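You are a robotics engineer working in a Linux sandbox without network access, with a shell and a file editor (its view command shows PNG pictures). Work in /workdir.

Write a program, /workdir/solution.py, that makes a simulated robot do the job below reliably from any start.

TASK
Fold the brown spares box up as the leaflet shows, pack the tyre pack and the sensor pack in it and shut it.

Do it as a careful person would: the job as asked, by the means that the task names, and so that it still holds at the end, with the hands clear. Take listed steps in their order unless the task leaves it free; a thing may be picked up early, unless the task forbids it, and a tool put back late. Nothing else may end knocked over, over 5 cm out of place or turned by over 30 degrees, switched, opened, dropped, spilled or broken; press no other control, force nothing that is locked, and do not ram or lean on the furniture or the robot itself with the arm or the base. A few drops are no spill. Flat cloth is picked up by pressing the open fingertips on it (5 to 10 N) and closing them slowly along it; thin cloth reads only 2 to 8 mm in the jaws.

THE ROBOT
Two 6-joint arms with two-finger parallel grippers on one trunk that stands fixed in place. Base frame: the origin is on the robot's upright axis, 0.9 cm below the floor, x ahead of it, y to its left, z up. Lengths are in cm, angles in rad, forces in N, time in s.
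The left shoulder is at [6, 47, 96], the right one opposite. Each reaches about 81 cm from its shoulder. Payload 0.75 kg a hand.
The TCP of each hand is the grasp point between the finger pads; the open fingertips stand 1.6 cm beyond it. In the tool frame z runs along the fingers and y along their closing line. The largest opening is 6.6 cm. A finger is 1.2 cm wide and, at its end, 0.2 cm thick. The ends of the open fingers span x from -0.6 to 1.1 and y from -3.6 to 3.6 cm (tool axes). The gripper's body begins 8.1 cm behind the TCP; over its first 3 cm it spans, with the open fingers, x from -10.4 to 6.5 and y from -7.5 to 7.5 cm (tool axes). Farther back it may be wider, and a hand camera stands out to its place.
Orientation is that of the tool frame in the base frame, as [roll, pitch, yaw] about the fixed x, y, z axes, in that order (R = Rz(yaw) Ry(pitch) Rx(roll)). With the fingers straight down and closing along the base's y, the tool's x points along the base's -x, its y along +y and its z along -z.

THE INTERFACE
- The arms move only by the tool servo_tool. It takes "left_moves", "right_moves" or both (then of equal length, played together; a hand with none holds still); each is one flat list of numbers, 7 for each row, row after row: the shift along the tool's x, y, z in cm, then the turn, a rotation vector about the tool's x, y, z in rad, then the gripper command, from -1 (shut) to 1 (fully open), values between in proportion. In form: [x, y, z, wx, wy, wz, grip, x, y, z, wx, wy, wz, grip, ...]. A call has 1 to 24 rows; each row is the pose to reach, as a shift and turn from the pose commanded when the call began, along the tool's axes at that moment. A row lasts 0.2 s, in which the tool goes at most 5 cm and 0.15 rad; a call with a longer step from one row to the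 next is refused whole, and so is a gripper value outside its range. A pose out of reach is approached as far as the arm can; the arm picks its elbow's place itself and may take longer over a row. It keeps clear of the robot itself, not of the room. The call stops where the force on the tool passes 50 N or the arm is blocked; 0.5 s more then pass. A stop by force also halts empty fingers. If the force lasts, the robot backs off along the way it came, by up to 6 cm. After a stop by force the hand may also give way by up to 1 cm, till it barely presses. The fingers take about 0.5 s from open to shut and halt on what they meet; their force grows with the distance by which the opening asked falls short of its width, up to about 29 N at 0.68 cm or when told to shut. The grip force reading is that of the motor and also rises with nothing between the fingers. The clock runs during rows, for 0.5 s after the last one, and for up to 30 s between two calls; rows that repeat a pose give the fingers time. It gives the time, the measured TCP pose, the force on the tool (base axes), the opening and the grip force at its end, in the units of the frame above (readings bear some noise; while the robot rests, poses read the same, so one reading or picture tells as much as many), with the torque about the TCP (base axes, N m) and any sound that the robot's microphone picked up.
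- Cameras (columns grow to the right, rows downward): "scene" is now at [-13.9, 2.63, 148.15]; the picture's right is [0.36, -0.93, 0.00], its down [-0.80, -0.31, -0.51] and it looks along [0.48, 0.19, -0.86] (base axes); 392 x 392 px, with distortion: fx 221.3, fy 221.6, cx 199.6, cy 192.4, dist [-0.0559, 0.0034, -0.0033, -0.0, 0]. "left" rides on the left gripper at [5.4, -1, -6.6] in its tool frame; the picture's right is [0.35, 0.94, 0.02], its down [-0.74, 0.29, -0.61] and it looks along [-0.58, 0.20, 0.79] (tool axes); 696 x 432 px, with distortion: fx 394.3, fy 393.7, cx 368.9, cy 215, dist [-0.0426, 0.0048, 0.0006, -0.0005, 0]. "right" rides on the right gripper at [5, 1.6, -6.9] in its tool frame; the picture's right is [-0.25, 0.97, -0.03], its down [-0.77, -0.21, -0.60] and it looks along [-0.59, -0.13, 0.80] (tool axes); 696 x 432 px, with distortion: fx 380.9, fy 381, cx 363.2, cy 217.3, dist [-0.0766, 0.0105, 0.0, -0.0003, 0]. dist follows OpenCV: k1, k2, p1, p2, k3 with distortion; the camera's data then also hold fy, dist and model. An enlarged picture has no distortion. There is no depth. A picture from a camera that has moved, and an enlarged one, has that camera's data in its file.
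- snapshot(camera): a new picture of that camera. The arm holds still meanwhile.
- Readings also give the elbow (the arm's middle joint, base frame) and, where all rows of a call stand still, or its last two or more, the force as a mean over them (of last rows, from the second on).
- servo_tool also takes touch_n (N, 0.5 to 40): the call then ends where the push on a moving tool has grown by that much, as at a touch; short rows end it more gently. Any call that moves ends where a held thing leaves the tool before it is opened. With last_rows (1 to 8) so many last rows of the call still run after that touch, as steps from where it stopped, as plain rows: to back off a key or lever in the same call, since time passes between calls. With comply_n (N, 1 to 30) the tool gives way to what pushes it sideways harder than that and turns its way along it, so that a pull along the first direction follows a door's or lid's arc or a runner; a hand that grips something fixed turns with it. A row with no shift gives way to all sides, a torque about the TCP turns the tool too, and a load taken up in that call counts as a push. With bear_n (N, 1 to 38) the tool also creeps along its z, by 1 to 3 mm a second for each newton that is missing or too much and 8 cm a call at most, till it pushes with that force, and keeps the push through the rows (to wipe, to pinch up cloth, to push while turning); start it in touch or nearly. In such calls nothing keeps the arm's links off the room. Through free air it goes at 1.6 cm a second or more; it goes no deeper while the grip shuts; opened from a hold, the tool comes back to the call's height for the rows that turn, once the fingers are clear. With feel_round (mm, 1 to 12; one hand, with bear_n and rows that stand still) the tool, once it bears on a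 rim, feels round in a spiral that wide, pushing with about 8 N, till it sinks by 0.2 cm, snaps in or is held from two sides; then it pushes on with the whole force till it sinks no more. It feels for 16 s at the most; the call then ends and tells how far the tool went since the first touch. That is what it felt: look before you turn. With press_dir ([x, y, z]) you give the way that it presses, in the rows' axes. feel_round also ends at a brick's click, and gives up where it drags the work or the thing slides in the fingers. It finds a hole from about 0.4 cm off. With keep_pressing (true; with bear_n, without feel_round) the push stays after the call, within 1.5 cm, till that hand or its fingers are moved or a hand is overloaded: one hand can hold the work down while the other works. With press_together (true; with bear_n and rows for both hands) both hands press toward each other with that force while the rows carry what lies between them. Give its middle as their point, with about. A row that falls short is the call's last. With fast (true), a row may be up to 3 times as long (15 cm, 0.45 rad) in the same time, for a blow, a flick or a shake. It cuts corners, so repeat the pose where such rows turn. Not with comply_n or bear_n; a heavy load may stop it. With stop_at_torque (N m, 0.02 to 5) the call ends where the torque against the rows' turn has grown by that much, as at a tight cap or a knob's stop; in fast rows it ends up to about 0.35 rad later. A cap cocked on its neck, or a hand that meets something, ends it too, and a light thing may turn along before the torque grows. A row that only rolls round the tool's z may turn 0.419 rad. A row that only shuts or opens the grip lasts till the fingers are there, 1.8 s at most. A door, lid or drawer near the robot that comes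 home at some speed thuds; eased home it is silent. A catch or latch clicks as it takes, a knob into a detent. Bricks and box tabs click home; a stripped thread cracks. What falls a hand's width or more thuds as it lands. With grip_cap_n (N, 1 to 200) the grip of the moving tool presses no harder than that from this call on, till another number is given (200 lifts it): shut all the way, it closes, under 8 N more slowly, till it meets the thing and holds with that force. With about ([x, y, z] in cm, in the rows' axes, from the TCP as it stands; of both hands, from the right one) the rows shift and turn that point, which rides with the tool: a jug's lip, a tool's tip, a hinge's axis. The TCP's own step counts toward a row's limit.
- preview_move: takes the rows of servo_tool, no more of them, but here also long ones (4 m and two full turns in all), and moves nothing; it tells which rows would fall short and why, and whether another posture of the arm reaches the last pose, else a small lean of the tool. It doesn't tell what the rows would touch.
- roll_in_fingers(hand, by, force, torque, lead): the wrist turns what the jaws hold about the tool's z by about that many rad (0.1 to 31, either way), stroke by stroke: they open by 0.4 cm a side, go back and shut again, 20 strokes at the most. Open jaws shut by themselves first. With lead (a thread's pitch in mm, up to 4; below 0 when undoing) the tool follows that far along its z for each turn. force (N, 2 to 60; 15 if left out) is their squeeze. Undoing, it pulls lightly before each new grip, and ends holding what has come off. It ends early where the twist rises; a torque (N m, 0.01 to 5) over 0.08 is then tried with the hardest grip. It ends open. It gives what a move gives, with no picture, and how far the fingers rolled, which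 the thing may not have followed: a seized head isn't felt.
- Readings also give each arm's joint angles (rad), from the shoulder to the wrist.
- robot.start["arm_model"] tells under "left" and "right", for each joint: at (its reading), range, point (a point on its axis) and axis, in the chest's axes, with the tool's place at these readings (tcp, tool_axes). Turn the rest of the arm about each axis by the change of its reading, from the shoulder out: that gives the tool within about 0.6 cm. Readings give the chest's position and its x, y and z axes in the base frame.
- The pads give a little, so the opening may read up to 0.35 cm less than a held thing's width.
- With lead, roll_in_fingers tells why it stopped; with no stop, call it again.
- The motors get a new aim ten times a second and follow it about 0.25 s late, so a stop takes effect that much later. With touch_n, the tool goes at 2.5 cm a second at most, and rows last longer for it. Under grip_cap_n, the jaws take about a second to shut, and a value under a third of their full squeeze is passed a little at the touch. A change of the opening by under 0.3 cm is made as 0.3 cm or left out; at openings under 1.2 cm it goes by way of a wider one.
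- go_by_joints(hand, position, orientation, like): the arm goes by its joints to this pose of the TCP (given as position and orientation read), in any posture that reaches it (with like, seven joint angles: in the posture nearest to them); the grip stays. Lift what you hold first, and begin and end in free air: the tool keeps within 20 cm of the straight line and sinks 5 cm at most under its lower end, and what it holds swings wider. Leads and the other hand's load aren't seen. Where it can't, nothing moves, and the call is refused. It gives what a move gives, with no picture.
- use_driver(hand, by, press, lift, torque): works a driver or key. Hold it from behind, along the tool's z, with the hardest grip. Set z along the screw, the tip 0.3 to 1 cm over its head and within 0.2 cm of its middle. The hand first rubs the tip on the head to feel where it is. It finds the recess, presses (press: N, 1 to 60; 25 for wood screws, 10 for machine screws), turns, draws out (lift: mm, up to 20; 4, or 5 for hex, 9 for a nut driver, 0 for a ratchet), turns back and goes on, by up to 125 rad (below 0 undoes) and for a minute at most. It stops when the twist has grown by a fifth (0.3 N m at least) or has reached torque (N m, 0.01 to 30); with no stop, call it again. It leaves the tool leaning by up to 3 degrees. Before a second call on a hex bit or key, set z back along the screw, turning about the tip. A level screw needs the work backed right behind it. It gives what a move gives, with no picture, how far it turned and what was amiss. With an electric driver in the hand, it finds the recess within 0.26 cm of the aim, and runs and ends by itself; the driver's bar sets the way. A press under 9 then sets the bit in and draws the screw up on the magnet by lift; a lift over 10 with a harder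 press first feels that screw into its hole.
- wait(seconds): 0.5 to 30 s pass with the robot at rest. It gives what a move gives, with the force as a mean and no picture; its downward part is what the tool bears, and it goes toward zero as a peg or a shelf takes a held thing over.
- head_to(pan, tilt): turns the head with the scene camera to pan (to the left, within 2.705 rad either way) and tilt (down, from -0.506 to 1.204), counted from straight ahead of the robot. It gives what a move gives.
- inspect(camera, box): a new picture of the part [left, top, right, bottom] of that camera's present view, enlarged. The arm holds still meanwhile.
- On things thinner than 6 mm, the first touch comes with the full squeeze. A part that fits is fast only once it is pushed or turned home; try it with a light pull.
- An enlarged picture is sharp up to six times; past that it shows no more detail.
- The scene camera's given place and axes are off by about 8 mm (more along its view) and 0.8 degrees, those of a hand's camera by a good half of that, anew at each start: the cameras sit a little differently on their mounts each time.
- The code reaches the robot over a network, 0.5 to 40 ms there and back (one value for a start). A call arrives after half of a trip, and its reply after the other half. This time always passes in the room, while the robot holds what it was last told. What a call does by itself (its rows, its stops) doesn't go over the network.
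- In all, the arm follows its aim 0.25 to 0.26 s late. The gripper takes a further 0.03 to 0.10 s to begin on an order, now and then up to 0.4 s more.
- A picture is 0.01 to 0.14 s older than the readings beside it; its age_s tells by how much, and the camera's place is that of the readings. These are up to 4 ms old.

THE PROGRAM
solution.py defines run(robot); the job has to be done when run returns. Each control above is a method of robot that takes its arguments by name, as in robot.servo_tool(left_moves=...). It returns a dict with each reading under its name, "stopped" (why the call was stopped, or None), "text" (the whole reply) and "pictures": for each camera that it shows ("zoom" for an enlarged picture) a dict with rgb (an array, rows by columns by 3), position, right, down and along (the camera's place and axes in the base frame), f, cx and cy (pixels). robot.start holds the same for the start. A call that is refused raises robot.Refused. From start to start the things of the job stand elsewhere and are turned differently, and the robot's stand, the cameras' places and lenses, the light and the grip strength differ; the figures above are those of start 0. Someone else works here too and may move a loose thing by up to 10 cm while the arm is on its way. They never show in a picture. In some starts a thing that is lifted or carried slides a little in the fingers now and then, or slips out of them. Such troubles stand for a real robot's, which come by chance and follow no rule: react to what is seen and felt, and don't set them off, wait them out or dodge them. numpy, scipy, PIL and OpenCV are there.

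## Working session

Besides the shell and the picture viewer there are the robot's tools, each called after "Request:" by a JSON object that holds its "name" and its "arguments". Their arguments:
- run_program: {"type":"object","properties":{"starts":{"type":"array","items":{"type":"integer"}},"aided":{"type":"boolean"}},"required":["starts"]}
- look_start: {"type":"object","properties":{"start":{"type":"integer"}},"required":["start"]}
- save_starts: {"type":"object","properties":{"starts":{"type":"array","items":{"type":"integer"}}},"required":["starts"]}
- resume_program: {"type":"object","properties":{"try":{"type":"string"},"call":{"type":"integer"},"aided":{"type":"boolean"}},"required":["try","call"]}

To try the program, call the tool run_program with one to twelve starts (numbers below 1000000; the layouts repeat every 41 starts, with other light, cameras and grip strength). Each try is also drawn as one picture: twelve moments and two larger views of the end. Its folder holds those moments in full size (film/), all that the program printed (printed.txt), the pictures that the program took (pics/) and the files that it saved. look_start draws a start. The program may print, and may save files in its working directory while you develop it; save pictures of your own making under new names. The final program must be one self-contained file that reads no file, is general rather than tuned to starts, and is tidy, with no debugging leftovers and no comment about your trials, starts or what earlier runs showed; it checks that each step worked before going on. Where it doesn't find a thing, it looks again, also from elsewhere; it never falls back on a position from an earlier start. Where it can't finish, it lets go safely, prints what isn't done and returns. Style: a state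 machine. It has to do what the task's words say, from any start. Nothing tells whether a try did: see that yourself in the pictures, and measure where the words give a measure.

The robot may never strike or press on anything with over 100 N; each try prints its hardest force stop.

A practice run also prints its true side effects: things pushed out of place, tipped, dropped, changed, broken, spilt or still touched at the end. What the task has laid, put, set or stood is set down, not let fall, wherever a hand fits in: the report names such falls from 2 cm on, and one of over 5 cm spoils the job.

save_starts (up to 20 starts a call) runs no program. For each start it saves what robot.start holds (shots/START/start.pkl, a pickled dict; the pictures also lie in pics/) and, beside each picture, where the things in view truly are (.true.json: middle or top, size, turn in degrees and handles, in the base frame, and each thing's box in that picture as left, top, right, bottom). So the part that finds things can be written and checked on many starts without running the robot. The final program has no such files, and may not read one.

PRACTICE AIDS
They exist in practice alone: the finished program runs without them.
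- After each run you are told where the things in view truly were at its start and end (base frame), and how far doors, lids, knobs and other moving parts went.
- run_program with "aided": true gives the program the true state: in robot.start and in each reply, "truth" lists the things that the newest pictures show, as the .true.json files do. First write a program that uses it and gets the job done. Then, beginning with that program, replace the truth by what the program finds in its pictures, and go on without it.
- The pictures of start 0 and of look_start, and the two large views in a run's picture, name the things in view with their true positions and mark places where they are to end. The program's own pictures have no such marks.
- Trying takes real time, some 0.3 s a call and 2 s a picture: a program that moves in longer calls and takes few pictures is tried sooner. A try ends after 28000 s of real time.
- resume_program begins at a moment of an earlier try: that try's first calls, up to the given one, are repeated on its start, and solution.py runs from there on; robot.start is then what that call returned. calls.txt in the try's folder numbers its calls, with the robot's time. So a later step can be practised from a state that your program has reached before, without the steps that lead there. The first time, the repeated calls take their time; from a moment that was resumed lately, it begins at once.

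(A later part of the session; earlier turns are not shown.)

```bash
cd /workdir; cat src/j_job.py; diff -r /tmp/src_116 src; cat /tmp/S
```

```text
# ---------------------------------------------------------------- the job

@dataclass
class Creasing:
    """How far and how long a kind of crease is overfolded, to rest between `least` and `aim`."""
    least: float
    aim: float
    top: float
    dwell: float

    def learn(self, rest):
        wanted = self.top + np.clip((self.aim - rest) / 0.7, -12, 16)
        self.top = min(wanted, 168)
        self.dwell = min(self.dwell + 2 * (wanted - self.top), 30)


SIDES = [f'{side} side' for side in ACROSS]
FRONT_EARS = [f'{side} front ear' for side in ACROSS]
BACK_EARS = [f'{side} back ear' for side in ACROSS]
WINGS = [f'{side} wing' for side in ACROSS]
MOST_TRIES = {'survey': 3, 'calibrate': 6, 'look': 90, 'decide': 120, 'clear': 14, 'shift': 14, 'pack': 8,
              'recover': 14}
MOST_TRIES_PER_FOLD = 6
FAILED_FITS = (ValueError, IndexError, cv2.error)
RAISED_LID = 14
SPRUNG_OPEN = {'front wall': 36, 'wall top': 62, 'inner wall': 30}
HEAD_TILT = 0.98


class Job:
    """The state machine. Each state is a method that does its part and returns the next state."""

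    def __init__(self, robot):
        self.rig = Rig(robot)
        self.pan = self.box = self.planner = self.calibrated_at = None
        self.goal = self.work_area = self.later_area = self.fold_name = self.pack_name = self.taken_at = None
        self.packs, self.expected, self.tries = {}, {}, Counter()
        self.locked, self.shifts_in_a_row, self.doubted_place = False, 0, BASE
        self.creasing = {'side': Creasing(82, 87, 150, 12), 'front ear': Creasing(76, 85, 146, 6),
                         'back ear': Creasing(87, 92, 153, 10), 'wing': Creasing(87, 93, 156, 8),
                         'flap': Creasing(44, 55, 116, 0.5)}

    def run(self):
        state = self.survey
        while state:
            try:
                self.count_try(state.__name__)
                state = state()
            except (Trouble, *FAILED_FITS) as trouble:
                print(f'{state.__name__}: {trouble}')
                state = self.recover
            except GiveUp as reason:
                state = self.give_up(reason)

    def count_try(self, state):
        name = self.fold_name if state == 'fold' else state
        self.tries[name] += 1
        if self.tries[name] > MOST_TRIES.get(name, MOST_TRIES_PER_FOLD):
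            raise GiveUp(f'"{name}" was tried too often')

    # -- what is known

    def is_rolled(self):
        angles = self.box.angles
        return angles['front wall'] > 78 and angles['wall top'] + angles['inner wall'] > 155

    def is_folded(self, name):
        angles, panel = self.box.angles, name.removesuffix(' lift')
        if self.is_rolled() and panel in (*SIDES, *FRONT_EARS, 'front wall', 'front', 'roll'):
            return True
        if panel in SIDES and any(angles[ear] > 30 for ear in carried_by(panel)[1:]):
            return True
        if name == 'back wall lift' and angles['flap'] > 30:
            return True
        if panel != name and panel in WINGS:
            comes_with_side = angles[panel.replace('wing', 'side')] < 12
            return comes_with_side or angles[panel] > (20 if self.tries[panel] else 5)
        if panel != name:
            return angles[panel] > 12
        if name in BACK_EARS and not self.is_folded('lock'):
            return angles[name] > 60
        if self.creasing_of(name):
            return angles[name] >= self.creasing_of(name).least - 2 * max(self.tries[name] - 2, 0)
        return {'lid': True,
                'front': angles['front wall'] > 13 and angles['wall top'] + angles['inner wall'] > 45,
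                'roll': False,
                'lock': self.locked and self.is_rolled(),
                'back wall': angles['back wall'] > 42 - 4 * self.tries[name],
                'shut': angles['back wall'] > 80 and angles['back wall'] + angles['lid'] > 176}[name]

    def creasing_of(self, name):
        return self.creasing.get(name.removeprefix('near ').removeprefix('far '))

    def folds_left(self):
        folds = [name for name in FOLDS if not self.is_folded(name)]
        lid_is_low = self.box.angles['back wall'] + self.box.angles['lid'] < RAISED_LID
        return ['lid', *folds] if lid_is_low and folds[0].endswith('lift') else folds

    def is_packed(self, name):
        """Whether a pack lies in the tray, off the walls and, if it can be helped, in its own half."""
        if name not in self.packs:
            return False
        corners = self.box.place.local(self.packs[name].corners())[:, :2]
        in_own_half = (corners[:, 0] * np.sign(PACK_SEATS[name].p[0])).min() > -1
        return abs(corners).max() < HALF_BASE - 1 and (in_own_half or not self.is_free(self.packs[name]))

    def packs_outside(self):
        return {name: pack for name, pack in self.packs.items()
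                if abs(self.box.place.local(pack.place.p)[:2]).max() > HALF_BASE}

    def is_free(self, pack):
        """Whether the open fingers have room on both sides of a pack."""
        fingers, card = pack.place(np.outer((-0.5, 0.5), FULL_OPENING * EY)), self.box.rims()[0]
        raised = card[card[:, 2] > self.rig.room.height + CARD]
        return ((norm((raised[:, None] - fingers)[..., :2]) > 2.5).all()
                and all(depth_inside(hull_of(other.corners()), fingers).max() < -1.2
                        for other in self.packs.values() if other is not pack))

    # -- states

    def survey(self):
        """Finds the blank, the table and the leaflet, to a few cm."""
        rig, height = self.rig, PLATFORM_TOP - 9
        rig.park()
        self.pan = (0.1, 0.3, -0.05)[self.tries['survey'] - 1]
        rig.call('head_to', pan=self.pan, tilt=HEAD_TILT)
        blank = search_box(rig.look_around(), Box(Frame.level(42, 12, height, 0)), reach=32, swing=50)
        self.tie_scene_to(fit_box(rig.overview, blank)[0])
        return self.calibrate

    def calibrate(self):
        """Ties the arms and all three cameras to the blank, which also tells the table's height."""
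        blank = calibrate_arms(self.rig, self.box)
        self.check_box_unmoved()
        self.tie_scene_to(blank)
        self.planner, self.calibrated_at = Planner(self.rig.room), blank.place
        return self.look

    def look(self):
        """With the hands out of the way, measures the box and the packs."""
        self.rig.park()
        self.see_box()
        if self.box.angles['back wall'] + self.box.angles['lid'] < 100:
            self.see_packs()
        return self.decide

    def decide(self):
        folds = self.folds_left()
        if 'shut' not in folds:
            print('The box is folded, packed and shut.')
            return None
        self.fold_name, outside = folds[0], self.packs_outside()
        self.pack_name = next((name for name in PACK_SIZES if not self.is_packed(name)), None)
        if self.fold_name == 'shut' and self.pack_name:
            self.work_area = self.later_area = hull_of(self.box.rims()[0])
            return self.pack
        self.goal = self.planner.place_for(folds, self.box, self.shifts_in_a_row)
        self.work_area = self.planner.area_for(folds[:1], way_between(self.box.place, self.goal, 5))
        self.later_area = self.planner.area_for(folds[:-1] or folds, [self.goal])
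        borne = np.interp(self.tries['clear'], (2, 5, 8, 10), (-1, 1.5, 3, 30))
        in_the_way = [name for name, pack in outside.items()
                      if depth_inside(self.work_area, pack.corners()).max() > borne]
        if in_the_way:
            self.pack_name = min(in_the_way, key=lambda name: outside[name].place.p[1])
            return self.clear
        if self.goal is not self.box.place:
            return self.shift
        strayed = self.box.place.distance(self.calibrated_at) > CALIBRATED_RANGE
        if strayed and self.box.is_flat() and self.tries['calibrate'] < MOST_TRIES['calibrate']:
            return self.calibrate
        return self.fold

    def clear(self):
        """Brings a pack to where it is out of the way and easy to take; pushes it, if it can't be taken."""
        pack = self.packs[self.pack_name]
        others = [other for other in self.packs_outside().values() if other is not pack]
        clearing = Clearing(self.rig.room, self.box, pack, others, self.work_area, self.later_area)
        seats = clearing.seats_to_carry_to() if self.is_free(pack) else []
        choices = [*(list(carrying_scripts(pack, seat, OVER_CARD)) for seat in seats),
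                   *(list(pack_push_scripts(pack, spot)) for spot in clearing.spots_to_push_to())]
        self.play_best(*(sparing(self.box, scripts) for scripts in choices[:10]), *choices)
        return self.look

    def shift(self):
        """Slides the box to where both arms can work on it."""
        box, goals = self.box, way_between(self.goal, self.box.place, 4)[:-1]
        self.shifts_in_a_row += 1
        if self.is_rolled():
            ways = [tray_slide_scripts]
        elif box.angles['lid'] >= RAISED_LID:
            ways = [lid_slide_scripts, base_slide_scripts]
        elif box.is_flat() and self.shifts_in_a_row > 1:
            ways = [gap_slide_scripts, base_slide_scripts]
        else:
            ways = [base_slide_scripts]
        self.play_best(*(scripts(box, goal) for scripts in ways for goal in goals))
        return self.look

    def fold(self):
        name, creasing = self.fold_name, self.creasing_of(self.fold_name)
        manner = dict(top=creasing.top, dwell=creasing.dwell) if creasing else {}
        if name == 'roll':
            self.rig.clicks = 0
        self.expected, self.shifts_in_a_row = SPRUNG_OPEN if name == 'lock' else FOLDS[name].leaves, 0
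        self.play_best(placed(script, self.box.place)
                       for script in FOLDS[name].scripts(self.box.angles, **manner))
        self.locked = self.rig.clicks >= TABS or self.tries['lock'] >= 3
        self.look()
        if creasing and self.box.angles[name] > 0.6 * creasing.aim:
            creasing.learn(self.box.angles[name])
        return self.decide

    def pack(self):
        if self.pack_name not in self.packs:
            raise GiveUp(f'the {self.pack_name} is nowhere to be seen')
        pack, seat = self.packs[self.pack_name], self.box.place @ PACK_SEATS[self.pack_name]
        scripts = sparing(self.box, carrying_scripts(pack, seat, OVER_WALLS))
        script = self.is_free(pack) and best_script(scripts, self.rig.room)
        if not script:
            return self.clear
        self.play(script)
        self.packs[self.pack_name] = replace(pack, place=seat)
        return self.look

    def recover(self):
        self.let_go()
        return self.look if self.planner else self.survey

    def give_up(self, reason):
        self.let_go()
        left = self.folds_left() + [name for name in PACK_SIZES if not self.is_packed(name)] \
            if self.planner else ['everything']
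        print(f'Stopped, because {reason}. Not done: {", ".join(left)}.')

    # -- parts of the states

    def play(self, script):
        self.rig.play(script, self)
        self.taken_at = None

    def play_best(self, *choices):
        for scripts in choices:
            script = best_script(scripts, self.rig.room)
            if script:
                return self.play(script)
        raise Trouble('the hands have no room for the next step')

    def let_go(self):
        with suppress(Trouble):
            self.put_pack_back()
        for hand in SIDE:
            if self.planner and not self.rig.is_parked(hand):
                with suppress(Trouble):
                    self.rig.back_off(hand)
        with suppress(Trouble):
            self.rig.park()

    def holds_pack(self):
        return abs(self.rig.tips('right').opening - self.packs[self.pack_name].size[1]) < 1

    def put_pack_back(self):
        """Sets a pack that is still in the fingers down where it was taken."""
        rig, taken_at, self.taken_at = self.rig, self.taken_at, None
        if taken_at:
            rig.call('wait', seconds=1.5)
            if self.holds_pack():
                way = [key.raised_to(rig.room.height + OVER_WALLS + 1).opened(0)
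                       for key in (rig.start_afresh('right'), taken_at)]
                rig.follow(move('right', *way, taken_at, grip=PACK_GRIP))

    def tie_scene_to(self, blank):
        """Corrects the scene camera so that it shows the flat blank at this place."""
        rig = self.rig
        picture = rig.look_at(blank.rims()[0], 5)
        given = picture.camera
        locate_camera(picture, blank)
        rig.scene_error @= given.inverse() @ picture.camera
        rig.card_colours['scene'] = card_colour(picture, blank)
        self.box, rig.room = blank, find_room(rig.look_around(), blank)

    def see_box(self):
        """Finds the box by the panels that the last work left alone, then measures its creases."""
        rig, box, agreement = self.rig, self.box, 0
        doubtful = {carried for name in self.expected for carried in carried_by(name)}
        sure = [name for name in PANELS if name not in doubtful]

        def look_at(box):
            picture = rig.look_at(np.r_[box.rims()[0], box.folded(self.expected).rims()[0]], 3)
            rig.room.cover_leaflet(picture)
            return picture

        picture, likely = look_at(box), box.folded(self.expected)
        with suppress(Trouble):
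            likely, agreement = fit_box(picture, likely, sure)
        if agreement < 0.7:
            likely = search_box(rig.look_around(), likely, 40, 50, sure)
            picture = look_at(box.at(likely.place))
            likely = fit_box(picture, search_box(picture, likely, 4, 4, sure), sure)[0]
        box = fit_creases(picture, rig.card_colours['scene'], box.at(likely.place), self.expected)
        box, agreement = fit_box(picture, box)
        if agreement < 0.5:
            raise Trouble('the box does not look as expected')
        self.box, self.expected = box, {}

    def see_packs(self):
        """Looks for each pack where it was, then all over the table, then with the head turned."""
        rig = self.rig
        for name in PACK_SIZES:
            last = self.packs.pop(name, None)
            pack = last and self.pack_near(name, last.place.p) or self.pack_in_view(name)
            if pack is None:
                for aside in (-0.6, 0.6, 0):
                    rig.call('head_to', pan=self.pan + aside, tilt=HEAD_TILT)
                    rig.look_around()
                    pack = pack or self.pack_in_view(name, 60 * aside)
            if pack:
                self.packs[name] = pack

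    def pack_in_view(self, name, middle=-18):
        room, tried = self.rig.room, []
        picture = self.rig.look_at(vec(44, middle, room.height)[None], 30)
        cover_raised_card(picture, self.box)
        for strength in COLOUR_STRENGTHS:
            for patch in pack_patches(picture, name, self.rig.card_colours['scene'], strength):
                spot = picture.on_level(patch, room.height + 1).mean(0)
                if depth_inside(room.table, spot) > -10 and all(norm(spot - other) > 3 for other in tried):
                    tried.append(spot)
                    pack = self.pack_near(name, spot)
                    if pack:
                        return pack

    def pack_near(self, name, spot, centred=False):
        picture, room = self.rig.look_at(spot[None], 11), self.rig.room
        cover_raised_card(picture, self.box)
        fits = [fit_pack(picture, patch, name, room.height) for strength in COLOUR_STRENGTHS
                for patch in pack_patches(picture, name, self.rig.card_colours['scene'], strength)[:1]]
        misfit, pack = min(fits, key=lambda fit: fit[0], default=(np.inf, None))
        if misfit < 3 and room.off_leaflet(pack.place.p) > 0:
            centred = centred or norm(pack.place.p - spot) < 4
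            return pack if centred else self.pack_near(name, pack.place.p, centred=True)

    # -- checks within scripts

    def check_box_unmoved(self):
        picture = self.rig.look_at(self.box.rims()[0], 3)
        self.rig.cover_arms(picture)
        box, agreement = fit_box(picture, self.box)
        if agreement < 0.45 or box.place.distance(self.box.place) > 1.1:
            raise Trouble('the box has moved')

    def check_pack_unmoved(self):
        """By the hand's camera; a place that the head's camera has confirmed since a doubt is trusted."""
        picture, pack = self.rig.look_from('right')[0], self.packs[self.pack_name]
        outline = hull_of(picture.project(pack.corners()))
        scale = norm(pack.place.p - picture.camera.p) / picture.focal[0]
        depths = [scale * depth_inside(outline, patch) for patch in
                  pack_patches(picture, self.pack_name, self.rig.card_colours['right'], COLOUR_STRENGTHS[1])]
        depths = [depth for depth in depths if depth.max() > 0]
        agrees = depths and np.percentile(np.concatenate(depths), 10) > -0.8
        if not agrees and norm(pack.place.p - self.doubted_place.p) > 0.5:
            self.doubted_place = pack.place
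            raise Trouble(f'the {self.pack_name} has moved')

    def check_pack_held(self):
        if not self.holds_pack():
            raise Trouble(f'the {self.pack_name} is not in the fingers')
        self.taken_at = self.rig.arms['right'].key

    def check_wall_held(self):
        if not 0.4 < self.rig.tips('right').opening < 1.5:
            self.expected = SPRUNG_OPEN
            raise Trouble('the front wall is not in the fingers')


def run(robot):
    Job(robot).run()
diff -r /tmp/src_116/h_scripts.py src/h_scripts.py
315,318c315,316
< def front_scripts(angles, wall_top=66, top=118):
<     """Clamps the inner wall and the wall top in the jaws, and breaks the two creases below them."""
<     def on_top(wall, fold):
<         return on_front_wall(wall, WALL_HEIGHT) + 0.2 * frontward(wall + fold), wall + fold
---
> def front_scripts(angles, wall_top=58, top=112):
>     """Clamps the inner wall and the narrow wall top in the jaws, and breaks the two creases below them.
320,321c318,332
<     def clamping(wall, fold, opening=0.0, back=0.0):
<         return jaws_on('right', *on_top(wall, fold), opening, back)
---
>     The first hold stays well short of the wall top's crease. Bent square and pressed on the table,
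>     the front wall then stops the fingertips just at it, for the second hold.
>     """
>     def on_top(wall, fold, short=0.45):
>         return on_front_wall(wall, WALL_HEIGHT) + short * frontward(wall + fold), wall + fold
> 
>     def first(wall, fold, opening=0.0):
>         return jaws_on('right', *on_top(wall, fold), opening)
> 
>     def second(wall, fold, opening=0.0, short=0.25):
>         return Key(on_top(wall, fold, short)[0], attitude(0, 0, 90 - wall - fold), opening)
> 
>     def bending(clamp, *stations):
>         return [clamp(wall, fold).pushing(*np.interp(fold - wall, (20, 80), (0, -9)) * frontward(wall + 30))
>                 for a, b in zip(stations, stations[1:]) for wall, fold in np.linspace(a, b, 7)[1:]]
323,324c334,335
<     fold = angles['wall top'] + angles['inner wall']
<     stations = [*np.linspace((42, fold), (wall_top, 40), 6), *np.linspace((wall_top, 40), (10, top), 8)]
---
>     now, rest = angles['wall top'] + angles['inner wall'], (32, 66)
>     seating = [second(0, 90, opening).pushing(0, 0, -2) for opening in (0, 1.3, 1.3, 1.3, 1.3, 0)]
326c337
<         hold = hold_key('left', 0, 11.5, tilt, 18, 90, 5)
---
>         hold = hold_key('left', 0, 11.5, tilt, 20, 90, 5)
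328,332c339,345
<                *go_round('right', *on_top(angles['front wall'], fold), INNER_WALL + 1),
<                move('right', *(clamping(42, fold, opening) for opening in (3, 1.3, 0)), still_rows=3),
<                move('right', *(clamping(*station) for station in stations), dwell=4),
<                move('right', clamping(20, 90), clamping(32, 62), *[clamping(32, 62, 3)] * 3,
<                     clamping(32, 62, 3, 9)),
---
>                *go_round('right', *on_top(angles['front wall'], now), INNER_WALL + 1),
>                move('right', *(first(42, now, opening) for opening in (3, 1.3, 0)), still_rows=3),
>                braced('right', bending(first, (42, now), (45, 40), (2, 88)), hold),
>                braced('right', seating, hold, still_rows=4),
>                braced('right', bending(second, (0, 90), (10, top)), hold, dwell=4),
>                braced('right', bending(second, (10, top), (wall_top, 60), rest), hold),
>                move('right', *[second(*rest, 3)] * 3, second(*rest, 3, 9)),
349d361
<     pinch = wedge((0, -8.3, 1.2), -3)
353,356c365
<             spanning((0, -9.2, 2.5), (0, -5.2, 2.7), (0, 1, -3)),
<             spanning((0, -9.3, 1.6), (0, -5.9, 1.3), (0, 1, -4)),
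<             spanning((0, -9.2, 1.4), (0, -6.8, 1.2), (0, 0, -2)),
<             spanning((0, -9.1, 1.3), (0, -7.6, 1.2)), pinch]
---
>             spanning((0, -9.2, 2.5), (0, -5.2, 2.7), (0, 1, -3))]
365,366c374
<         *(move('right', key) for key in keys),
<         *locking()]
---
>         *(move('right', key) for key in keys)]
369c377
<         yield [*come_down('left', hold), *moves, *go_up('left', hold)]
---
>         yield [*come_down('left', hold), *moves, *pinching_front(hold), *go_up('left', hold)]
376,385c384,400
< def locking(force=23):
<     """Pinches the rolled wall and lets go while pushing down, which seats the tabs in their slots."""
<     pinch, loose, steps = astride_front(1.3, 0), astride_front(1.5, 1.8), []
<     pressed = pinch.pushing(0, 0, -force)
<     for grip in (FULL_GRIP, 14, FULL_GRIP):
<         step = partial(move, 'right', grip=grip, unless_clicked=True)
<         steps += [step(pinch, still_rows=5),
<                   step(*[pressed] * 4, replace(pressed, opening=1.3), still_rows=3), step(loose)]
<     return [*steps, move('right', loose, astride_front(2.8, 3), astride_front(7, 3),
<                          front_finger((0, -15, HOVER), opening=3), stride=2)]
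---
> def pinching_front(hold):
>     """Closes the rolled wall and strokes it down with an ever lighter grip, to seat the tabs in their slots.
> 
>     The jaws close uphill on its lower edge, which lifts the tabs: they would jam on the base.
>     """
>     def closing(opening, push=(0, 0, 0)):
>         return front_finger((0, -9.7, 1.5), push, -13, opening)
> 
>     pinch = astride_front(1.3, 0)
>     return [move('right', closing(4.6, (0, 0, -2)), closing(3.8)),
>             braced('right', [closing(2.4, (0, -5, 0)), replace(closing(2, (0, -10, 0)), opening=1.2)], hold,
>                    still_rows=4),
>             braced('right', [pinch.opened(1.2).pushing(0, -5, 0), pinch], hold, still_rows=3),
>             *(move('right', pinch.pushing(0, 0, -20), grip=grip, still_rows=3, unless_clicked=True)
>               for grip in (15, 10, 7, 4)),
>             move('right', pinch, *[pinch.opened(2)] * 2, astride_front(2.8, 3), astride_front(7, 3),
>                  front_finger((0, -15, HOVER), opening=3), stride=2, grip=4)]
389,391c404,411
<     yield [Fly('right', astride_front(HOVER, 5)), UNMOVED,
<            move('right', astride_front(HOVER, 5), astride_front(1.2, 5)),
<            move('right', *(astride_front(1.2, opening) for opening in (4, 3, 2, 1))), *locking()]
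---
>     """For tabs that haven't clicked: pinches the rolled wall again, and presses on its top."""
>     for heading, tilt in itertools.product((90, -90, 50), (40, 44)):
>         hold = hold_key('left', 0, 2.3, tilt, 22)
>         on_top = Key(vec(0, -8.05, WALL_HEIGHT + CARD), attitude(heading, 0), 0, -24 * EZ)
>         yield [*come_down('left', hold), Fly('right', astride_front(HOVER, 5)), UNMOVED,
>                move('right', astride_front(HOVER, 5), astride_front(2, 5)), *pinching_front(hold),
>                *go_up('left', hold), Fly('left', hold_key('left', 0, 14, tilt, 0).raised_to(HOVER + 5)),
>                *come_down('right', on_top), move('right', on_top, still_rows=3), *go_up('right', on_top)]
DEV.film=('front','roll','lock',); DEV.only='right'; DEV.below=3; DEV.view=[[-12,-17,0],[12,2,9]]; DEV.until=lambda s: s.tries['lock']>0 or s.locked
```

```bash
cd /workdir; cat src/a_head.py src/f_rig.py
```

```text
"""Folds a roll-end card box from its flat blank, packs two packs in it and shuts it.

Lengths are in cm and forces in N. Joint angles are in radians, all other angles in degrees.
The box frame has its origin on the table under the middle of the box's base: u runs from
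the near side to the far side, v from the front wall to the lid, and z up.
"""
import itertools
import re
from collections import Counter
from contextlib import suppress
from dataclasses import dataclass, field, replace
from functools import partial

import cv2
import numpy as np
from scipy.optimize import least_squares
from scipy.spatial import ConvexHull
from scipy.spatial.transform import Rotation


class Trouble(Exception):
    """A step did not go as planned; the job looks again and goes on from what it sees."""


class GiveUp(Exception):
    """The job cannot be finished."""


# ---------------------------------------------------------------- geometry

EX, EY, EZ = np.eye(3)


def vec(*values):
    return np.array(values, float)


def sind(angle):
    return np.sin(np.radians(angle))


def cosd(angle):
    return np.cos(np.radians(angle))


def norm(vectors):
    return np.linalg.norm(vectors, axis=-1)


def bearing(vector):
    return np.degrees(np.arctan2(vector[1], vector[0]))


def rotation(rotvec):
    return Rotation.from_rotvec(rotvec).as_matrix()


def rotvec(matrix):
    return Rotation.from_matrix(matrix).as_rotvec()


def about(axis, radians):
    """Rotation matrices about one unit axis, for an angle or an array of angles."""
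    skew = np.cross(np.eye(3), axis)
    radians = np.asarray(radians, float)[..., None, None]
    return np.eye(3) + np.sin(radians) * skew + (1 - np.cos(radians)) * (skew @ skew)


def turn(axis, degrees):
    return about(axis, np.radians(degrees))


@dataclass(frozen=True)
class Frame:
    """A rigid placement. Calling it takes points from the frame to the frame's parent."""
    p: np.ndarray
    R: np.ndarray

    @staticmethod
    def level(x, y, z, yaw):
        return Frame(vec(x, y, z), turn(EZ, yaw))

    @staticmethod
    def hinged(pivot, axis, angle):
        R = turn(axis, angle)
        return Frame(pivot - R @ pivot, R)

    @property
    def yaw(self):
        return bearing(self.R[:, 0])

    def __call__(self, points):
        return np.asarray(points, float) @ self.R.T + self.p

    def __matmul__(self, other):
        return Frame(self(other.p), self.R @ other.R)

    def local(self, points):
        return (np.asarray(points, float) - self.p) @ self.R

    def inverse(self):
        return Frame(-self.p @ self.R, self.R.T)

    def nudged(self, change):
        """Shifted by change[:3] and turned by change[3:], both in its own axes."""
        return self @ Frame(change[:3], rotation(np.radians(change[3:])))

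    def change_to(self, other):
        return np.r_[self.local(other.p), np.degrees(rotvec(self.R.T @ other.R))]

    def distance(self, other, lever=20):
        """How far a point at `lever` from the origin lies apart in the two frames, at most."""
        change = self.change_to(other)
        return norm(change[:3]) + lever * np.radians(norm(change[3:]))


BASE = Frame(np.zeros(3), np.eye(3))


# ---------------------------------------------------------------- moving and looking

FULL_OPENING = 6.6
FULL_GRIP = 200
ROWS_PER_CALL = 24


@dataclass(frozen=True)
class Fly:
    """A hand goes through free air to a key pose."""
    hand: str
    key: Key

    @property
    def paths(self):
        return {self.hand: [self.key]}


@dataclass(frozen=True)
class Move:
    """Hands follow key poses together, in rows of at most `stride` cm and `swing` degrees."""
    paths: dict
    stride: float = 1.5
    swing: float = 5.2
    still_rows: int = 1
    dwell: float = 0.0
    grip: float = FULL_GRIP
    bearing: float = 0.0
    carrying: bool = False
    unless_clicked: bool = False


@dataclass(frozen=True)
class Check:
    """The job makes sure of something, by its method of this name, before the script goes on."""
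    name: str
    paths: dict = field(default_factory=dict)


def move(hand, *keys, **manner):
    return Move({hand: keys}, **manner)


def keys_of(script, hand):
    return [key for step in script for key in step.paths.get(hand, ())]


def placed(script, frame):
    """A script whose key poses are given in a frame, taken to that frame's parent."""
    return [Fly(step.hand, step.key.placed(frame)) if isinstance(step, Fly) else
            replace(step, paths={hand: [key.placed(frame) for key in path]
                                 for hand, path in step.paths.items()}) for step in script]


def parked(hand):
    return Key(vec(31, 50 * SIDE[hand], 98), attitude(0, 0))


class Rig:
    """The robot, with its arms and its cameras corrected as far as they are calibrated."""

    def __init__(self, robot):
        self.robot = robot
        self.arms = {hand: Arm(hand) for hand in SIDE}
        self.room = self.overview = self.readings = None
        self.scene_error = BASE
        self.card_colours = {}
        self.clicks = 0
        self.note(robot.start)

    def note(self, reply):
        if 'left_position' in reply:
            self.readings = reply
            for hand, arm in self.arms.items():
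                arm.read_joints = np.delete(reply[f'{hand}_joint angles'], 2)
        self.clicks += sum(line.count('click') for line in re.findall('heard:.*', reply['text']))

    def call(self, control, **arguments):
        try:
            reply = getattr(self.robot, control)(**arguments)
        except self.robot.Refused as refusal:
            raise Trouble(f'{control} was refused: {refusal}') from None
        self.note(reply)
        return reply

    def tips(self, hand):
        """Where the fingertips are now."""
        tool = self.arms[hand].tool()
        return Key(tool(FINGERTIP), tool.R, max(self.readings[f'{hand}_width'], 0))

    def flight_margin(self, hand, stations):
        """By how much a way in joint angles keeps clear, or at least as clear as its ends."""
        way = np.concatenate([np.linspace(a, b, 9) for a, b in zip(stations, stations[1:])])
        hull = np.array([links(hand, joints)[0](FINGERTIP + np.r_[HAND_HULL, [[0, 0, 0]]])
                         for joints in way + self.arms[hand].zero_errors])
        margins = (self.room.off_leaflet(hull).min(1) - 4,
                   hull[..., 2].min(1) - self.room.height - 10)
        return min(margin.min() - min(0, margin[0], margin[-1]) + 0.5 for margin in margins)

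    def route(self, hand, goal):
        start = self.arms[hand].read_joints
        if self.room is None or self.flight_margin(hand, [start, goal]) > 0:
            return []
        bends = itertools.product((0, 0.15, -0.15), (0, -0.15, -0.3, -0.5), (0, 0.25, 0.5))
        for bend in sorted(bends, key=norm):
            station = np.clip((start + goal) / 2 + (*bend, 0, 0, 0), JOINT_LOW, JOINT_HIGH)
            if self.flight_margin(hand, [start, station, goal]) > 0:
                return [station]
        raise Trouble(f'the {hand} hand has no clear way')

    def hop(self, hand, joints, tool=None, splits=2):
        """Goes straight in joint angles; a way that is refused as a whole is tried in halves."""
        tool = tool or links(hand, joints)[0]
        try:
            reply = self.call('go_by_joints', hand=hand, position=tool.p.tolist(),
                              orientation=Rotation.from_matrix(tool.R).as_euler('xyz').tolist(),
                              like=np.insert(joints, 2, 0).tolist())
        except Trouble:
            if not splits:
                raise
            self.hop(hand, (self.arms[hand].read_joints + joints) / 2, None, splits - 1)
            return self.hop(hand, joints, tool, splits - 1)
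        if reply['stopped']:
            raise Trouble(reply['stopped'])

    def fly(self, hand, key, keys_to_come=()):
        arm = self.arms[hand]
        arm.choose_wrist([key, *keys_to_come])
        goal, arm.key = arm.joints_for(key), None
        for station in self.route(hand, goal):
            self.hop(hand, station)
        arm.aimed_joints = arm.read_joints
        tool = arm.command_for(key)
        self.hop(hand, goal, tool)
        arm.commanded, arm.key = tool, key.opened(self.tips(hand).opening)

    def take_over(self, hand):
        """Goes on from where the hand is, after a stop has dropped its last command."""
        arm = self.arms[hand]
        arm.commanded = links(hand, arm.read_joints)[0]
        if arm.key is None:
            arm.key, arm.aimed_joints = self.tips(hand), arm.read_joints

    def start_afresh(self, hand):
        """Forgets where the hand was meant to be, and gives where it is."""
        self.arms[hand].key = None
        self.take_over(hand)
        return self.arms[hand].key

    def rows_for(self, step):
        """For each row, each moving hand's tool pose to ask for and its opening."""
        rows = []
        for index in range(max(map(len, step.paths.values()))):
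            legs = {hand: (self.arms[hand].key, path[min(index, len(path) - 1)])
                    for hand, path in step.paths.items()}
            count = max(1, *(int(np.ceil(max(
                norm(b.p - a.p) / step.stride, np.degrees(norm(rotvec(a.R.T @ b.R))) / step.swing,
                norm(b.push - a.push) / 6) - 1e-6)) for a, b in legs.values()))
            for part in np.arange(1, count + 1) / count:
                rows.append({})
                for hand, (a, b) in legs.items():
                    key, arm = a.toward(b, part), self.arms[hand]
                    push_change = (b.push - a.push) / count * (norm(b.p - a.p) < 0.01)
                    rows[-1][hand], arm.key = (arm.command_for(key, push_change), key.opening), b
        return rows + rows[-1:] * step.still_rows

    def eased(self, rows):
        """The rows, with more put in wherever one lies too far from the one before."""
        last, result = {hand: self.arms[hand].commanded for hand in rows[0]}, []
        for row in rows:
            changes = {hand: last[hand].change_to(tool) for hand, (tool, _) in row.items()}
            count = 1 + int(max(max(norm(c[:3]) / 4.5, norm(c[3:]) / 8.4) for c in changes.values()))
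            result += [{hand: (last[hand].nudged(changes[hand] * part / count), row[hand][1])
                        for hand in row} for part in range(1, count + 1)]
            last = {hand: tool for hand, (tool, _) in row.items()}
        return result

    def resumed(self, rows):
        """The rows to go on with after a stop, which has also eased a hand that only holds."""
        busy = {hand: (arm.commanded, arm.key.opening) for hand, arm in self.arms.items()
                if hand in rows[0] or not self.is_parked(hand)}
        for hand in busy:
            self.take_over(hand)
        return self.eased([{**busy, **row} for row in rows])

    def follow(self, step):
        rows = self.eased(self.rows_for(step))
        while rows:
            batch, moves = rows[:ROWS_PER_CALL], dict(bear_n=step.bearing) if step.bearing else {}
            for hand in batch[0]:
                arm, numbers = self.arms[hand], []
                for tool, opening in (row[hand] for row in batch):
                    change = arm.commanded.change_to(tool)
                    numbers += [*change[:3], *np.radians(change[3:]),
                                np.clip(2 * opening / FULL_OPENING - 1, -1, 1)]
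                moves[f'{hand}_moves'], arm.commanded = list(map(float, numbers)), batch[-1][hand][0]
            stopped = self.call('servo_tool', grip_cap_n=step.grip, **moves)['stopped']
            if stopped and (step.carrying or 'held thing' not in stopped):
                raise Trouble(stopped)
            if stopped:
                at_row = re.search(r'row (\d+)', stopped)
                rows = self.resumed(rows[(int(at_row[1]) if at_row else len(batch)) - 1:])
            else:
                rows = rows[ROWS_PER_CALL:]
        if step.dwell:
            self.call('wait', seconds=float(np.clip(step.dwell, 0.5, 30)))

    def play(self, script, checker=None):
        for step in script:
            if isinstance(step, Check):
                getattr(checker, step.name)()
            elif isinstance(step, Fly):
                self.fly(step.hand, step.key, keys_of(script, step.hand))
            elif not (step.unless_clicked and self.clicks >= TABS):
                self.follow(step)

    def is_parked(self, hand):
        return norm(self.tips(hand).p - parked(hand).p) < 4

    def back_off(self, hand):
        """Eases the hand's push and its grip, and draws it out the way that its fingers point."""
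        now = self.start_afresh(hand)
        gripping = now.opening > 0.15 and self.readings[f'{hand}_grasp_force'] > 2
        loose = now.opened(min(now.opening + 1.5 * gripping, FULL_OPENING))
        for back, up in ((14, 0), (8, 4), (0, 10), (3, 3)):
            out = replace(loose, p=loose.p - back * loose.R[:, 2] + up * EZ)
            if self.room.hand_margin(hand, *stacked([out])) > 0:
                return self.follow(move(hand, loose, loose, loose, out))

    def cover_arms(self, picture):
        for hand, arm in self.arms.items():
            tool, points, _ = links(hand, arm.read_joints + arm.zero_errors)
            scale = picture.focal[0] / norm(tool.p - picture.camera.p)
            picture.cover(tool(FINGERTIP + np.r_[HAND_HULL, [[0, 3.6, 0], [0, -3.6, 0]]]), int(1.5 * scale))
            picture.cover(points[2:4], int(6 * scale))

    def park(self):
        for hand in SIDE:
            if not self.is_parked(hand):
                self.fly(hand, parked(hand))

    def look_around(self):
        self.overview = Picture(self.call('snapshot', camera='scene')['pictures']['scene'])
        self.overview.camera @= self.scene_error
        return self.overview

    def look_at(self, points, border):
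        """An enlarged scene picture of the points, with a border in cm."""
        pixels = self.overview.project(np.concatenate(
            [points + border * way for way in (EX, -EX, EY, -EY)]))
        size = self.overview.rgb.shape[0]
        half = min(np.ptp(pixels, axis=0).max(), size) / 2
        middle = np.clip((pixels.min(0) + pixels.max(0)) / 2, half, size - half)
        part = [int(edge) for edge in (*(middle - half), *(middle + half))]
        picture = Picture(self.call('inspect', camera='scene', box=part)['pictures']['zoom'])
        picture.camera @= self.scene_error
        return picture

    def look_from(self, hand):
        """A picture from a hand's camera with the fingers covered, and the camera's given mount."""
        picture = Picture(self.call('snapshot', camera=hand)['pictures'][hand])
        arm, half = self.arms[hand], self.tips(hand).opening / 2
        mount = links(hand, arm.read_joints)[0].inverse() @ picture.camera
        picture.camera = (arm.tool() @ mount).nudged(arm.camera_error)
        tip, middle, root = (list(itertools.product(width, (half, outside), [depth]))
                             for width, outside, depth in (((-0.6, 1.1), half + 0.3, 1.6),
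                                                           ((-1.6, 2.0), half + 2.4, -3.4),
                                                           ((-2.0, 2.4), 0.6 * half + 4, -5)))
        for side, corners in itertools.product((1, -1), (tip + middle, middle + root)):
            picture.cover(arm.tool()(corners * vec(1, side, 1)), 18)
        return picture, mount
```

```bash
cd /workdir; cat src/i_plan.py; sed -n 1,70p src/c_box.py; cat dev/rs dev/mk dev/x2.py dev/q dev/pat
```

```text
# ---------------------------------------------------------------- where to work

COMFORT = 2.5
SHIFT_COST = 6.0
IMPOSSIBLE = 100.0
PACK_ROOM = 12.0
EASY_REACH = 56.0
CALIBRATED_RANGE = 12.0


@dataclass(frozen=True)
class Fold:
    """A stage of the folding: its scripts, the angles it leaves, and a point the card swings out to."""
    scripts: object
    leaves: dict
    swing: tuple = (0, 0, 0)


def folds_in_order():
    folds = {'lid': Fold(lid_scripts, {'lid': 33})}
    for side in ('far', 'near'):
        folds[f'{side} side lift'] = Fold(partial(side_lift_scripts, side),
                                          {f'{side} side': 30, f'{side} wing': 14, 'lid': 27},
                                          (16 * ACROSS[side], 26, 0))
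    for side in ('far', 'near'):
        folds[f'{side} side'] = Fold(partial(side_scripts, side),
                                     {f'{side} side': 87, f'{side} back ear': -5, f'{side} front ear': -5})
    for end, side in itertools.product(('back', 'front'), ACROSS):
        folds[f'{side} {end} ear'] = Fold(partial(ear_scripts, side, end), {f'{side} {end} ear': 88})
    folds['front wall lift'] = Fold(front_lift_scripts, {'front wall': 20, 'lid': 27})
    folds['front'] = Fold(front_scripts, {'front wall': 20, 'wall top': 62})
    folds['roll'] = Fold(roll_scripts, {'front wall': 90, 'wall top': 81, 'inner wall': 99})
    folds['lock'] = Fold(lock_scripts, {'wall top': 81, 'inner wall': 99})
    for side in ACROSS:
        folds[f'{side} wing lift'] = Fold(partial(wing_lift_scripts, side), {f'{side} wing': 27})
    for side in ACROSS:
        folds[f'{side} wing'] = Fold(partial(wing_scripts, side), {f'{side} wing': 94, 'lid': 8})
    folds['back wall lift'] = Fold(back_lift_scripts, {'back wall': 28, 'lid': 28})
    folds['flap'] = Fold(flap_scripts, {'back wall': 17, 'lid': 29, 'flap': 54})
    folds['back wall'] = Fold(back_wall_scripts, {'back wall': 47, 'lid': 35})
    folds['shut'] = Fold(shut_scripts, {'back wall': 90, 'lid': 90, 'flap': 88})
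    return folds


FOLDS = folds_in_order()


def script_margin(script, room, places):
    """How many cm a script has to spare with its frame at each of the places."""
    origins, turns = stacked(places)
    margin = np.full(len(places), np.inf)
    for hand in SIDE:
        keys = {tuple(np.round(np.r_[key.p / (0.7, 2, 2), 6 * key.R[:, 2]])): key
                for key in keys_of(script, hand)}
        if keys:
            tips, R = stacked(keys.values())
            margin = np.minimum(margin, room.hand_margin(
                hand, origins[:, None] + tips @ np.swapaxes(turns, 1, 2), turns[:, None] @ R))
    return margin


def short_of(needed, distance):
    return np.maximum(needed - distance, 0)


def unease(margin):
    return np.clip(COMFORT - margin, 0, 20) ** 2 + IMPOSSIBLE * (margin < 0)


def script_costs(scripts, room, places):
    return np.array([unease(script_margin(script, room, places)) + 0.25 * rank
                     for rank, script in enumerate(scripts)])


def best_script(scripts, room, place=BASE):
    """The script that suits the place best, in the base frame, or None if none can be done."""
    scripts = list(scripts)
    costs = script_costs(scripts, room, [place])[:, 0]
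    return placed(scripts[costs.argmin()], place) if costs.min() < IMPOSSIBLE else None


def sparing(box, scripts):
    """Those scripts in which the grippers' bodies keep off the box."""
    card, faces = box.rims()[0][::2], ConvexHull(HAND_HULL).equations
    return (script for script in scripts
            if all((((card - key.p) @ key.R) @ faces[:, :3].T + faces[:, 3]).max(1).min() > 0
                   for hand in SIDE for key in keys_of(script, hand)))


def table_used(box, script):
    """Points in the box frame where the card or the hands come low enough to meet a pack."""
    hands = [key.p + np.r_[HAND_HULL, np.outer((0.5, -0.5), key.opening * EY)] @ key.R.T
             for hand in SIDE for key in keys_of(script, hand)]
    points = np.concatenate([box.rims()[0], *hands])
    return points[points[:, 2] < PACK_HEIGHT + 1]


class Planner:
    """Chooses places for the box where the arms reach and the leaflet and the platform are clear."""

    def __init__(self, room):
        self.room = room
        self.places = [Frame.level(x, y, room.height, yaw) for x, y, yaw in itertools.product(
            np.arange(30, 47, 1.25), np.arange(-16, 13, 2), np.arange(-24, 25, 6))]
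        self.shapes, self.areas, self.scripts, box = {}, {}, {}, Box(BASE)
        for name, fold in FOLDS.items():
            self.scripts[name] = list(fold.scripts(box.angles))
            self.areas[name] = hull_of(table_used(box, self.scripts[name][0]))
            before, box = box, box.folded(fold.leaves)
            self.shapes[name] = np.r_[[fold.swing], before.rims()[0], box.rims()[0]][::8]
        self.costs = {name: self.cost(name, self.places) for name in FOLDS}

    def cost(self, name, places):
        origins, turns = stacked(places)

        def placed(points):
            return origins[:, None] + points @ np.swapaxes(turns, 1, 2)

        resting = placed(np.array(list(itertools.product((-8, 8), (-14, 28), (0,)))))
        fits = np.minimum(self.room.off_leaflet(placed(self.shapes[name])).min(1) - 1,
                          depth_inside(self.room.table, resting).min(1) + 3)
        front = placed(self.shapes[name][:, 1].min() * EY)[:, 0]
        crowding = 0.1 * np.maximum(PACK_ROOM - depth_inside(self.room.table, front), 0)
        return script_costs(self.scripts[name], self.room, places).min(0) + unease(fits) + crowding

    def place_for(self, names, box, shifts_in_a_row):
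        """Where the box should lie for the first of these folds, with few shifts for all of them."""
        total = np.zeros(len(self.places) + 1)
        for name in reversed(names):
            total = (np.r_[self.costs[name], self.cost(name, [box.place])]
                     + np.minimum(total, total.min() + SHIFT_COST))
        distances = vec(*map(box.place.distance, self.places))
        total[:-1] += SHIFT_COST + shifts_in_a_row ** 2 / 2 + 0.03 * distances
        if box.is_flat():
            total[-1] += 0.5 * short_of(distances[total[:-1].argmin()], CALIBRATED_RANGE - 4)
        for index in np.argsort(total):
            if index == len(self.places) or self.can_slide(box, self.places[index]):
                return (self.places + [box.place])[index]

    def can_slide(self, box, goal):
        shape = box.place.local(box.rims()[0][::4])
        gaps = [self.room.off_leaflet(place(shape)).min() for place in way_between(box.place, goal, 8)]
        return min(gaps) >= min(gaps[0], 2) - 0.1

    def area_for(self, names, places):
        """The outline on the table that these folds need free, with the box at all of these places."""
        outline = np.pad(np.concatenate([self.areas[name] for name in names]), ((0, 0), (0, 1)))
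        return hull_of(np.concatenate([place(outline) for place in places]))


def reach_to(hand, points):
    return norm((points - shoulder(hand))[..., :2])


@dataclass
class Clearing:
    """Chooses spots for a pack: off the areas that the work needs now and later, and in easy reach."""
    room: Room
    box: Box
    pack: Pack
    others: list
    area: np.ndarray
    later_area: np.ndarray

    def hindrance(self, spots):
        half = self.pack.size[0] / 2
        return (3 * short_of(2.5 + half, -depth_inside(self.area, spots))
                + 0.6 * short_of(3 + half, -depth_inside(self.later_area, spots)))

    def way_costs(self, spots):
        """What going straight to each spot costs, and how near to the box each way passes."""
        room, start = self.room, self.pack.place.p
        ways = start + np.multiply.outer(np.linspace(0.1, 1, 10), spots - start)
        off_box = -depth_inside(hull_of(self.box.rims()[0]), ways)
        cost = (0.1 * norm(spots - start) + 5 * short_of(5, depth_inside(room.table, spots))
                + 5 * short_of(min(8, room.off_leaflet(start)), room.off_leaflet(ways).min(0))
                + 0.5 * short_of(4, off_box.min(0)))
        for other in self.others:
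            cost += (2 * short_of(10, norm(spots - other.place.p))
                     + 0.7 * short_of(8, norm(ways - other.place.p).min(0)))
        return cost, off_box

    def seats_to_carry_to(self):
        spots = level_grid((28.5, 66), (-56, 8), self.room.height, 1.5).reshape(-1, 3)
        spots = spots[norm(spots - self.pack.place.p) > 2]
        reach = reach_to('right', spots)
        stretch = 0.3 * short_of(reach, 48) + 2 * short_of(reach, 63)
        best = spots[np.argsort(self.way_costs(spots)[0] + self.hindrance(spots) + stretch)[:15:3]]
        return [Frame.level(*spot, bearing(spot - shoulder('right'))) for spot in best]

    def spots_to_push_to(self):
        """The best spot in each direction that is any good; from there the pack can be carried on."""
        start = self.pack.place.p
        directions = np.array([turn(EZ, angle) @ EX for angle in range(0, 360, 12)])[:, None]
        spots, behind = start + directions * np.arange(5, 35, 1.5)[:, None], -6 * directions
        cost, off_box = self.way_costs(spots)
        stretch = np.min([np.maximum(reach_to(hand, start + behind) - 3, reach_to(hand, spots + behind))
                          for hand in SIDE], 0)
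        cost += (np.minimum(self.hindrance(spots), 4) + 2 * short_of(reach_to('right', spots), EASY_REACH)
                 + 3 * short_of(7, off_box[-1]) + 5 * short_of(7, depth_inside(self.room.table, spots))
                 + 3 * short_of(stretch, 70) + IMPOSSIBLE * (off_box.min(0) < np.minimum(off_box[0], 0)))
        for other in self.others:
            cost += 5 * short_of(3, -depth_inside(hull_of(other.corners()), start + behind))
        return [spots[way, cost[way].argmin()] for way in np.argsort(cost.min(1))
                if cost[way].min() < cost.min() + 40]

# ---------------------------------------------------------------- the box

CARD = 0.3
HALF_BASE = 8.65
SIDE_HEIGHT = 5.27
EAR_HINGE = 8.3
WALL_HEIGHT = 5.3
WALL_TOP = 0.68
INNER_WALL = 5.02
LID_LENGTH = 16.25
HALF_LID = 8.2
WING_WIDTH = 4.42
LID_HINGE = HALF_BASE + WALL_HEIGHT
FLAP_WIDTH = 4.3
TABS = 2
SLOT, SLIT = vec(4.74, -7.94, CARD), vec(8.8, 11.3, CARD)
ACROSS = {'near': -1, 'far': 1}
ALONG = {'front': -1, 'back': 1}


@dataclass(frozen=True)
class Panel:
    """A panel as it lies in the flat blank. Its outline begins and ends on its crease."""
    parent: str
    outward: np.ndarray
    outline: np.ndarray

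    def rim(self, spacing=0.35):
        """Points along the outline in the middle of the card, and the outline's direction."""
        points, directions = [], []
        for a, b in zip(self.outline[:-1], self.outline[1:]):
            length = norm(b - a)
            for reach in np.arange(0.3, length - 0.25, spacing):
                points.append(a + (b - a) * reach / length)
                directions.append((b - a) / length)
        return np.array(points), np.array(directions)


def cut_blank():
    def panel(parent, outward, corners, flip=(1, 1)):
        return Panel(parent, outward, np.c_[np.array(corners) * flip, [CARD / 2] * len(corners)])

    def mirrored(*half):
        return [*half, *((-u, v) for u, v in reversed(half))]

    panels = {
        'base': panel('', EY, mirrored((8.65, -8.65), (8.65, 8.65))),
        'front wall': panel('base', -EY, mirrored((8.77, -8.65), (8.77, -13.97))),
        'wall top': panel('front wall', -EY, mirrored((8.35, -13.97), (8.35, -14.65))),
        'inner wall': panel('wall top', -EY, mirrored(
            (8.35, -14.65), (8.08, -19.67), (6.5, -19.67), (6.3, -19.97), (3.2, -19.97),
            (3, -19.67))),
        'back wall': panel('base', EY, mirrored((8.62, 8.65), (8.62, 13.95))),
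        'lid': panel('back wall', EY, mirrored((8.2, 13.95), (8.2, 30.2))),
        'flap': panel('lid', EY, mirrored((7.67, 30.2), (6.5, 34.5))),
    }
    for side, s in ACROSS.items():
        panels[f'{side} side'] = panel(
            'base', s * EX, [(8.65, -8.3), (13.92, -8.3), (13.92, 8.3), (8.65, 8.3)], (s, 1))
        panels[f'{side} wing'] = panel(
            'lid', s * EX, [(8.2, 29.4), (12.62, 27.7), (12.62, 19.45), (11.1, 16.5),
                            (10, 15.35), (9.15, 14.75), (8.2, 14.55)], (s, 1))
        for end, e in ALONG.items():
            panels[f'{side} {end} ear'] = panel(
                f'{side} side', e * EY,
                [(8.97, 8.3), (8.97, 14.25), (12.75, 14.25), (13.73, 12.35), (13.73, 8.3)], (s, e))
    return panels


PANELS = cut_blank()
#!/usr/bin/env python3
# rs run call 'python settings' [extra files]: a dev build that goes on from a saved state (run '-' for none)
import sys,glob,pickle,subprocess
run,call,code,*extra=sys.argv[1:]
subprocess.run(['/workdir/dev/mk','dev',*extra])
with open('/workdir/solution.py','a') as f:
    if run!='-':
        d=glob.glob(f'/workdir/runs/{run}*')[0]; g=glob.glob(f'/tmp/data/{run}*.st') or [d+'/states.pkl']; S=pickle.load(open(g[0],'rb'))
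        f.write(f'\nDEV.resume={S[int(call)]!r}\nDEV.n={call}\n'); print(d)
    f.write('\n'+code+'\n')
#!/bin/bash
# mk: final program; mk dev [extra files]: with the development wrapper
cd /workdir; cat src/[a-y]_*.py > solution.py
if [ "$1" = dev ]; then shift; cd dev; cat z_dev.py "$@" >> ../solution.py; fi
python3 -c "compile(open('/workdir/solution.py').read(),'s','exec')"

def _more(s,r):
    DEV.note=('extra',); b=s.box
    for n in DEV.ex:
        if tname(n) not in DEV.seen and 'ear' not in n or n==s.fold_name: s.rig.look_at(b.frames[n](PANELS[n].outline),5)
_wrap(Job,'see_box',before=lambda s:setattr(DEV,'ex',list(s.expected)),after=_more)
#!/bin/bash
# q n 'sed start pattern': compact trace
cd /workdir; dev/o $1 0 >/dev/null
for r in $(ls -d runs/* | tail -$1); do echo == $r; sed -n "/$2/,\$p" $r/out.txt | sed 's/l d\[[^]]*\] F\[[^]]*\]//; s/ [nf][FWB]=[-0-9()]*//g; s/  */ /g' | cut -c1-150; done
#!/usr/bin/env python3
# pat glob [from]: call patterns of plain runs
import re,sys,glob
for d in sorted(glob.glob('/workdir/runs/'+sys.argv[1]+'*')):
    L=[l.split() for l in open(d+'/calls.txt') if l[0].isdigit()]
    m={'servo_tool':'s','go_by_joints':'g','inspect':'i','snapshot':'p','wait':'w','head_to':'h'}; o=''
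    for l in L:
        c=m[l[3]]
        if c=='g' and o[-2:]=='ii': o+=' %s:'%l[0]
        o+=c
    o=re.sub(r's{4,}',lambda m:'S%d'%len(m[0]),o).split()
    k=[i for i,x in enumerate(o) if re.search(r'gssgiS[123]\d',x)]
    print(d.split('/')[-1], *(o[k[0]:k[-1]+3] if k and len(sys.argv)<3 else o))
```

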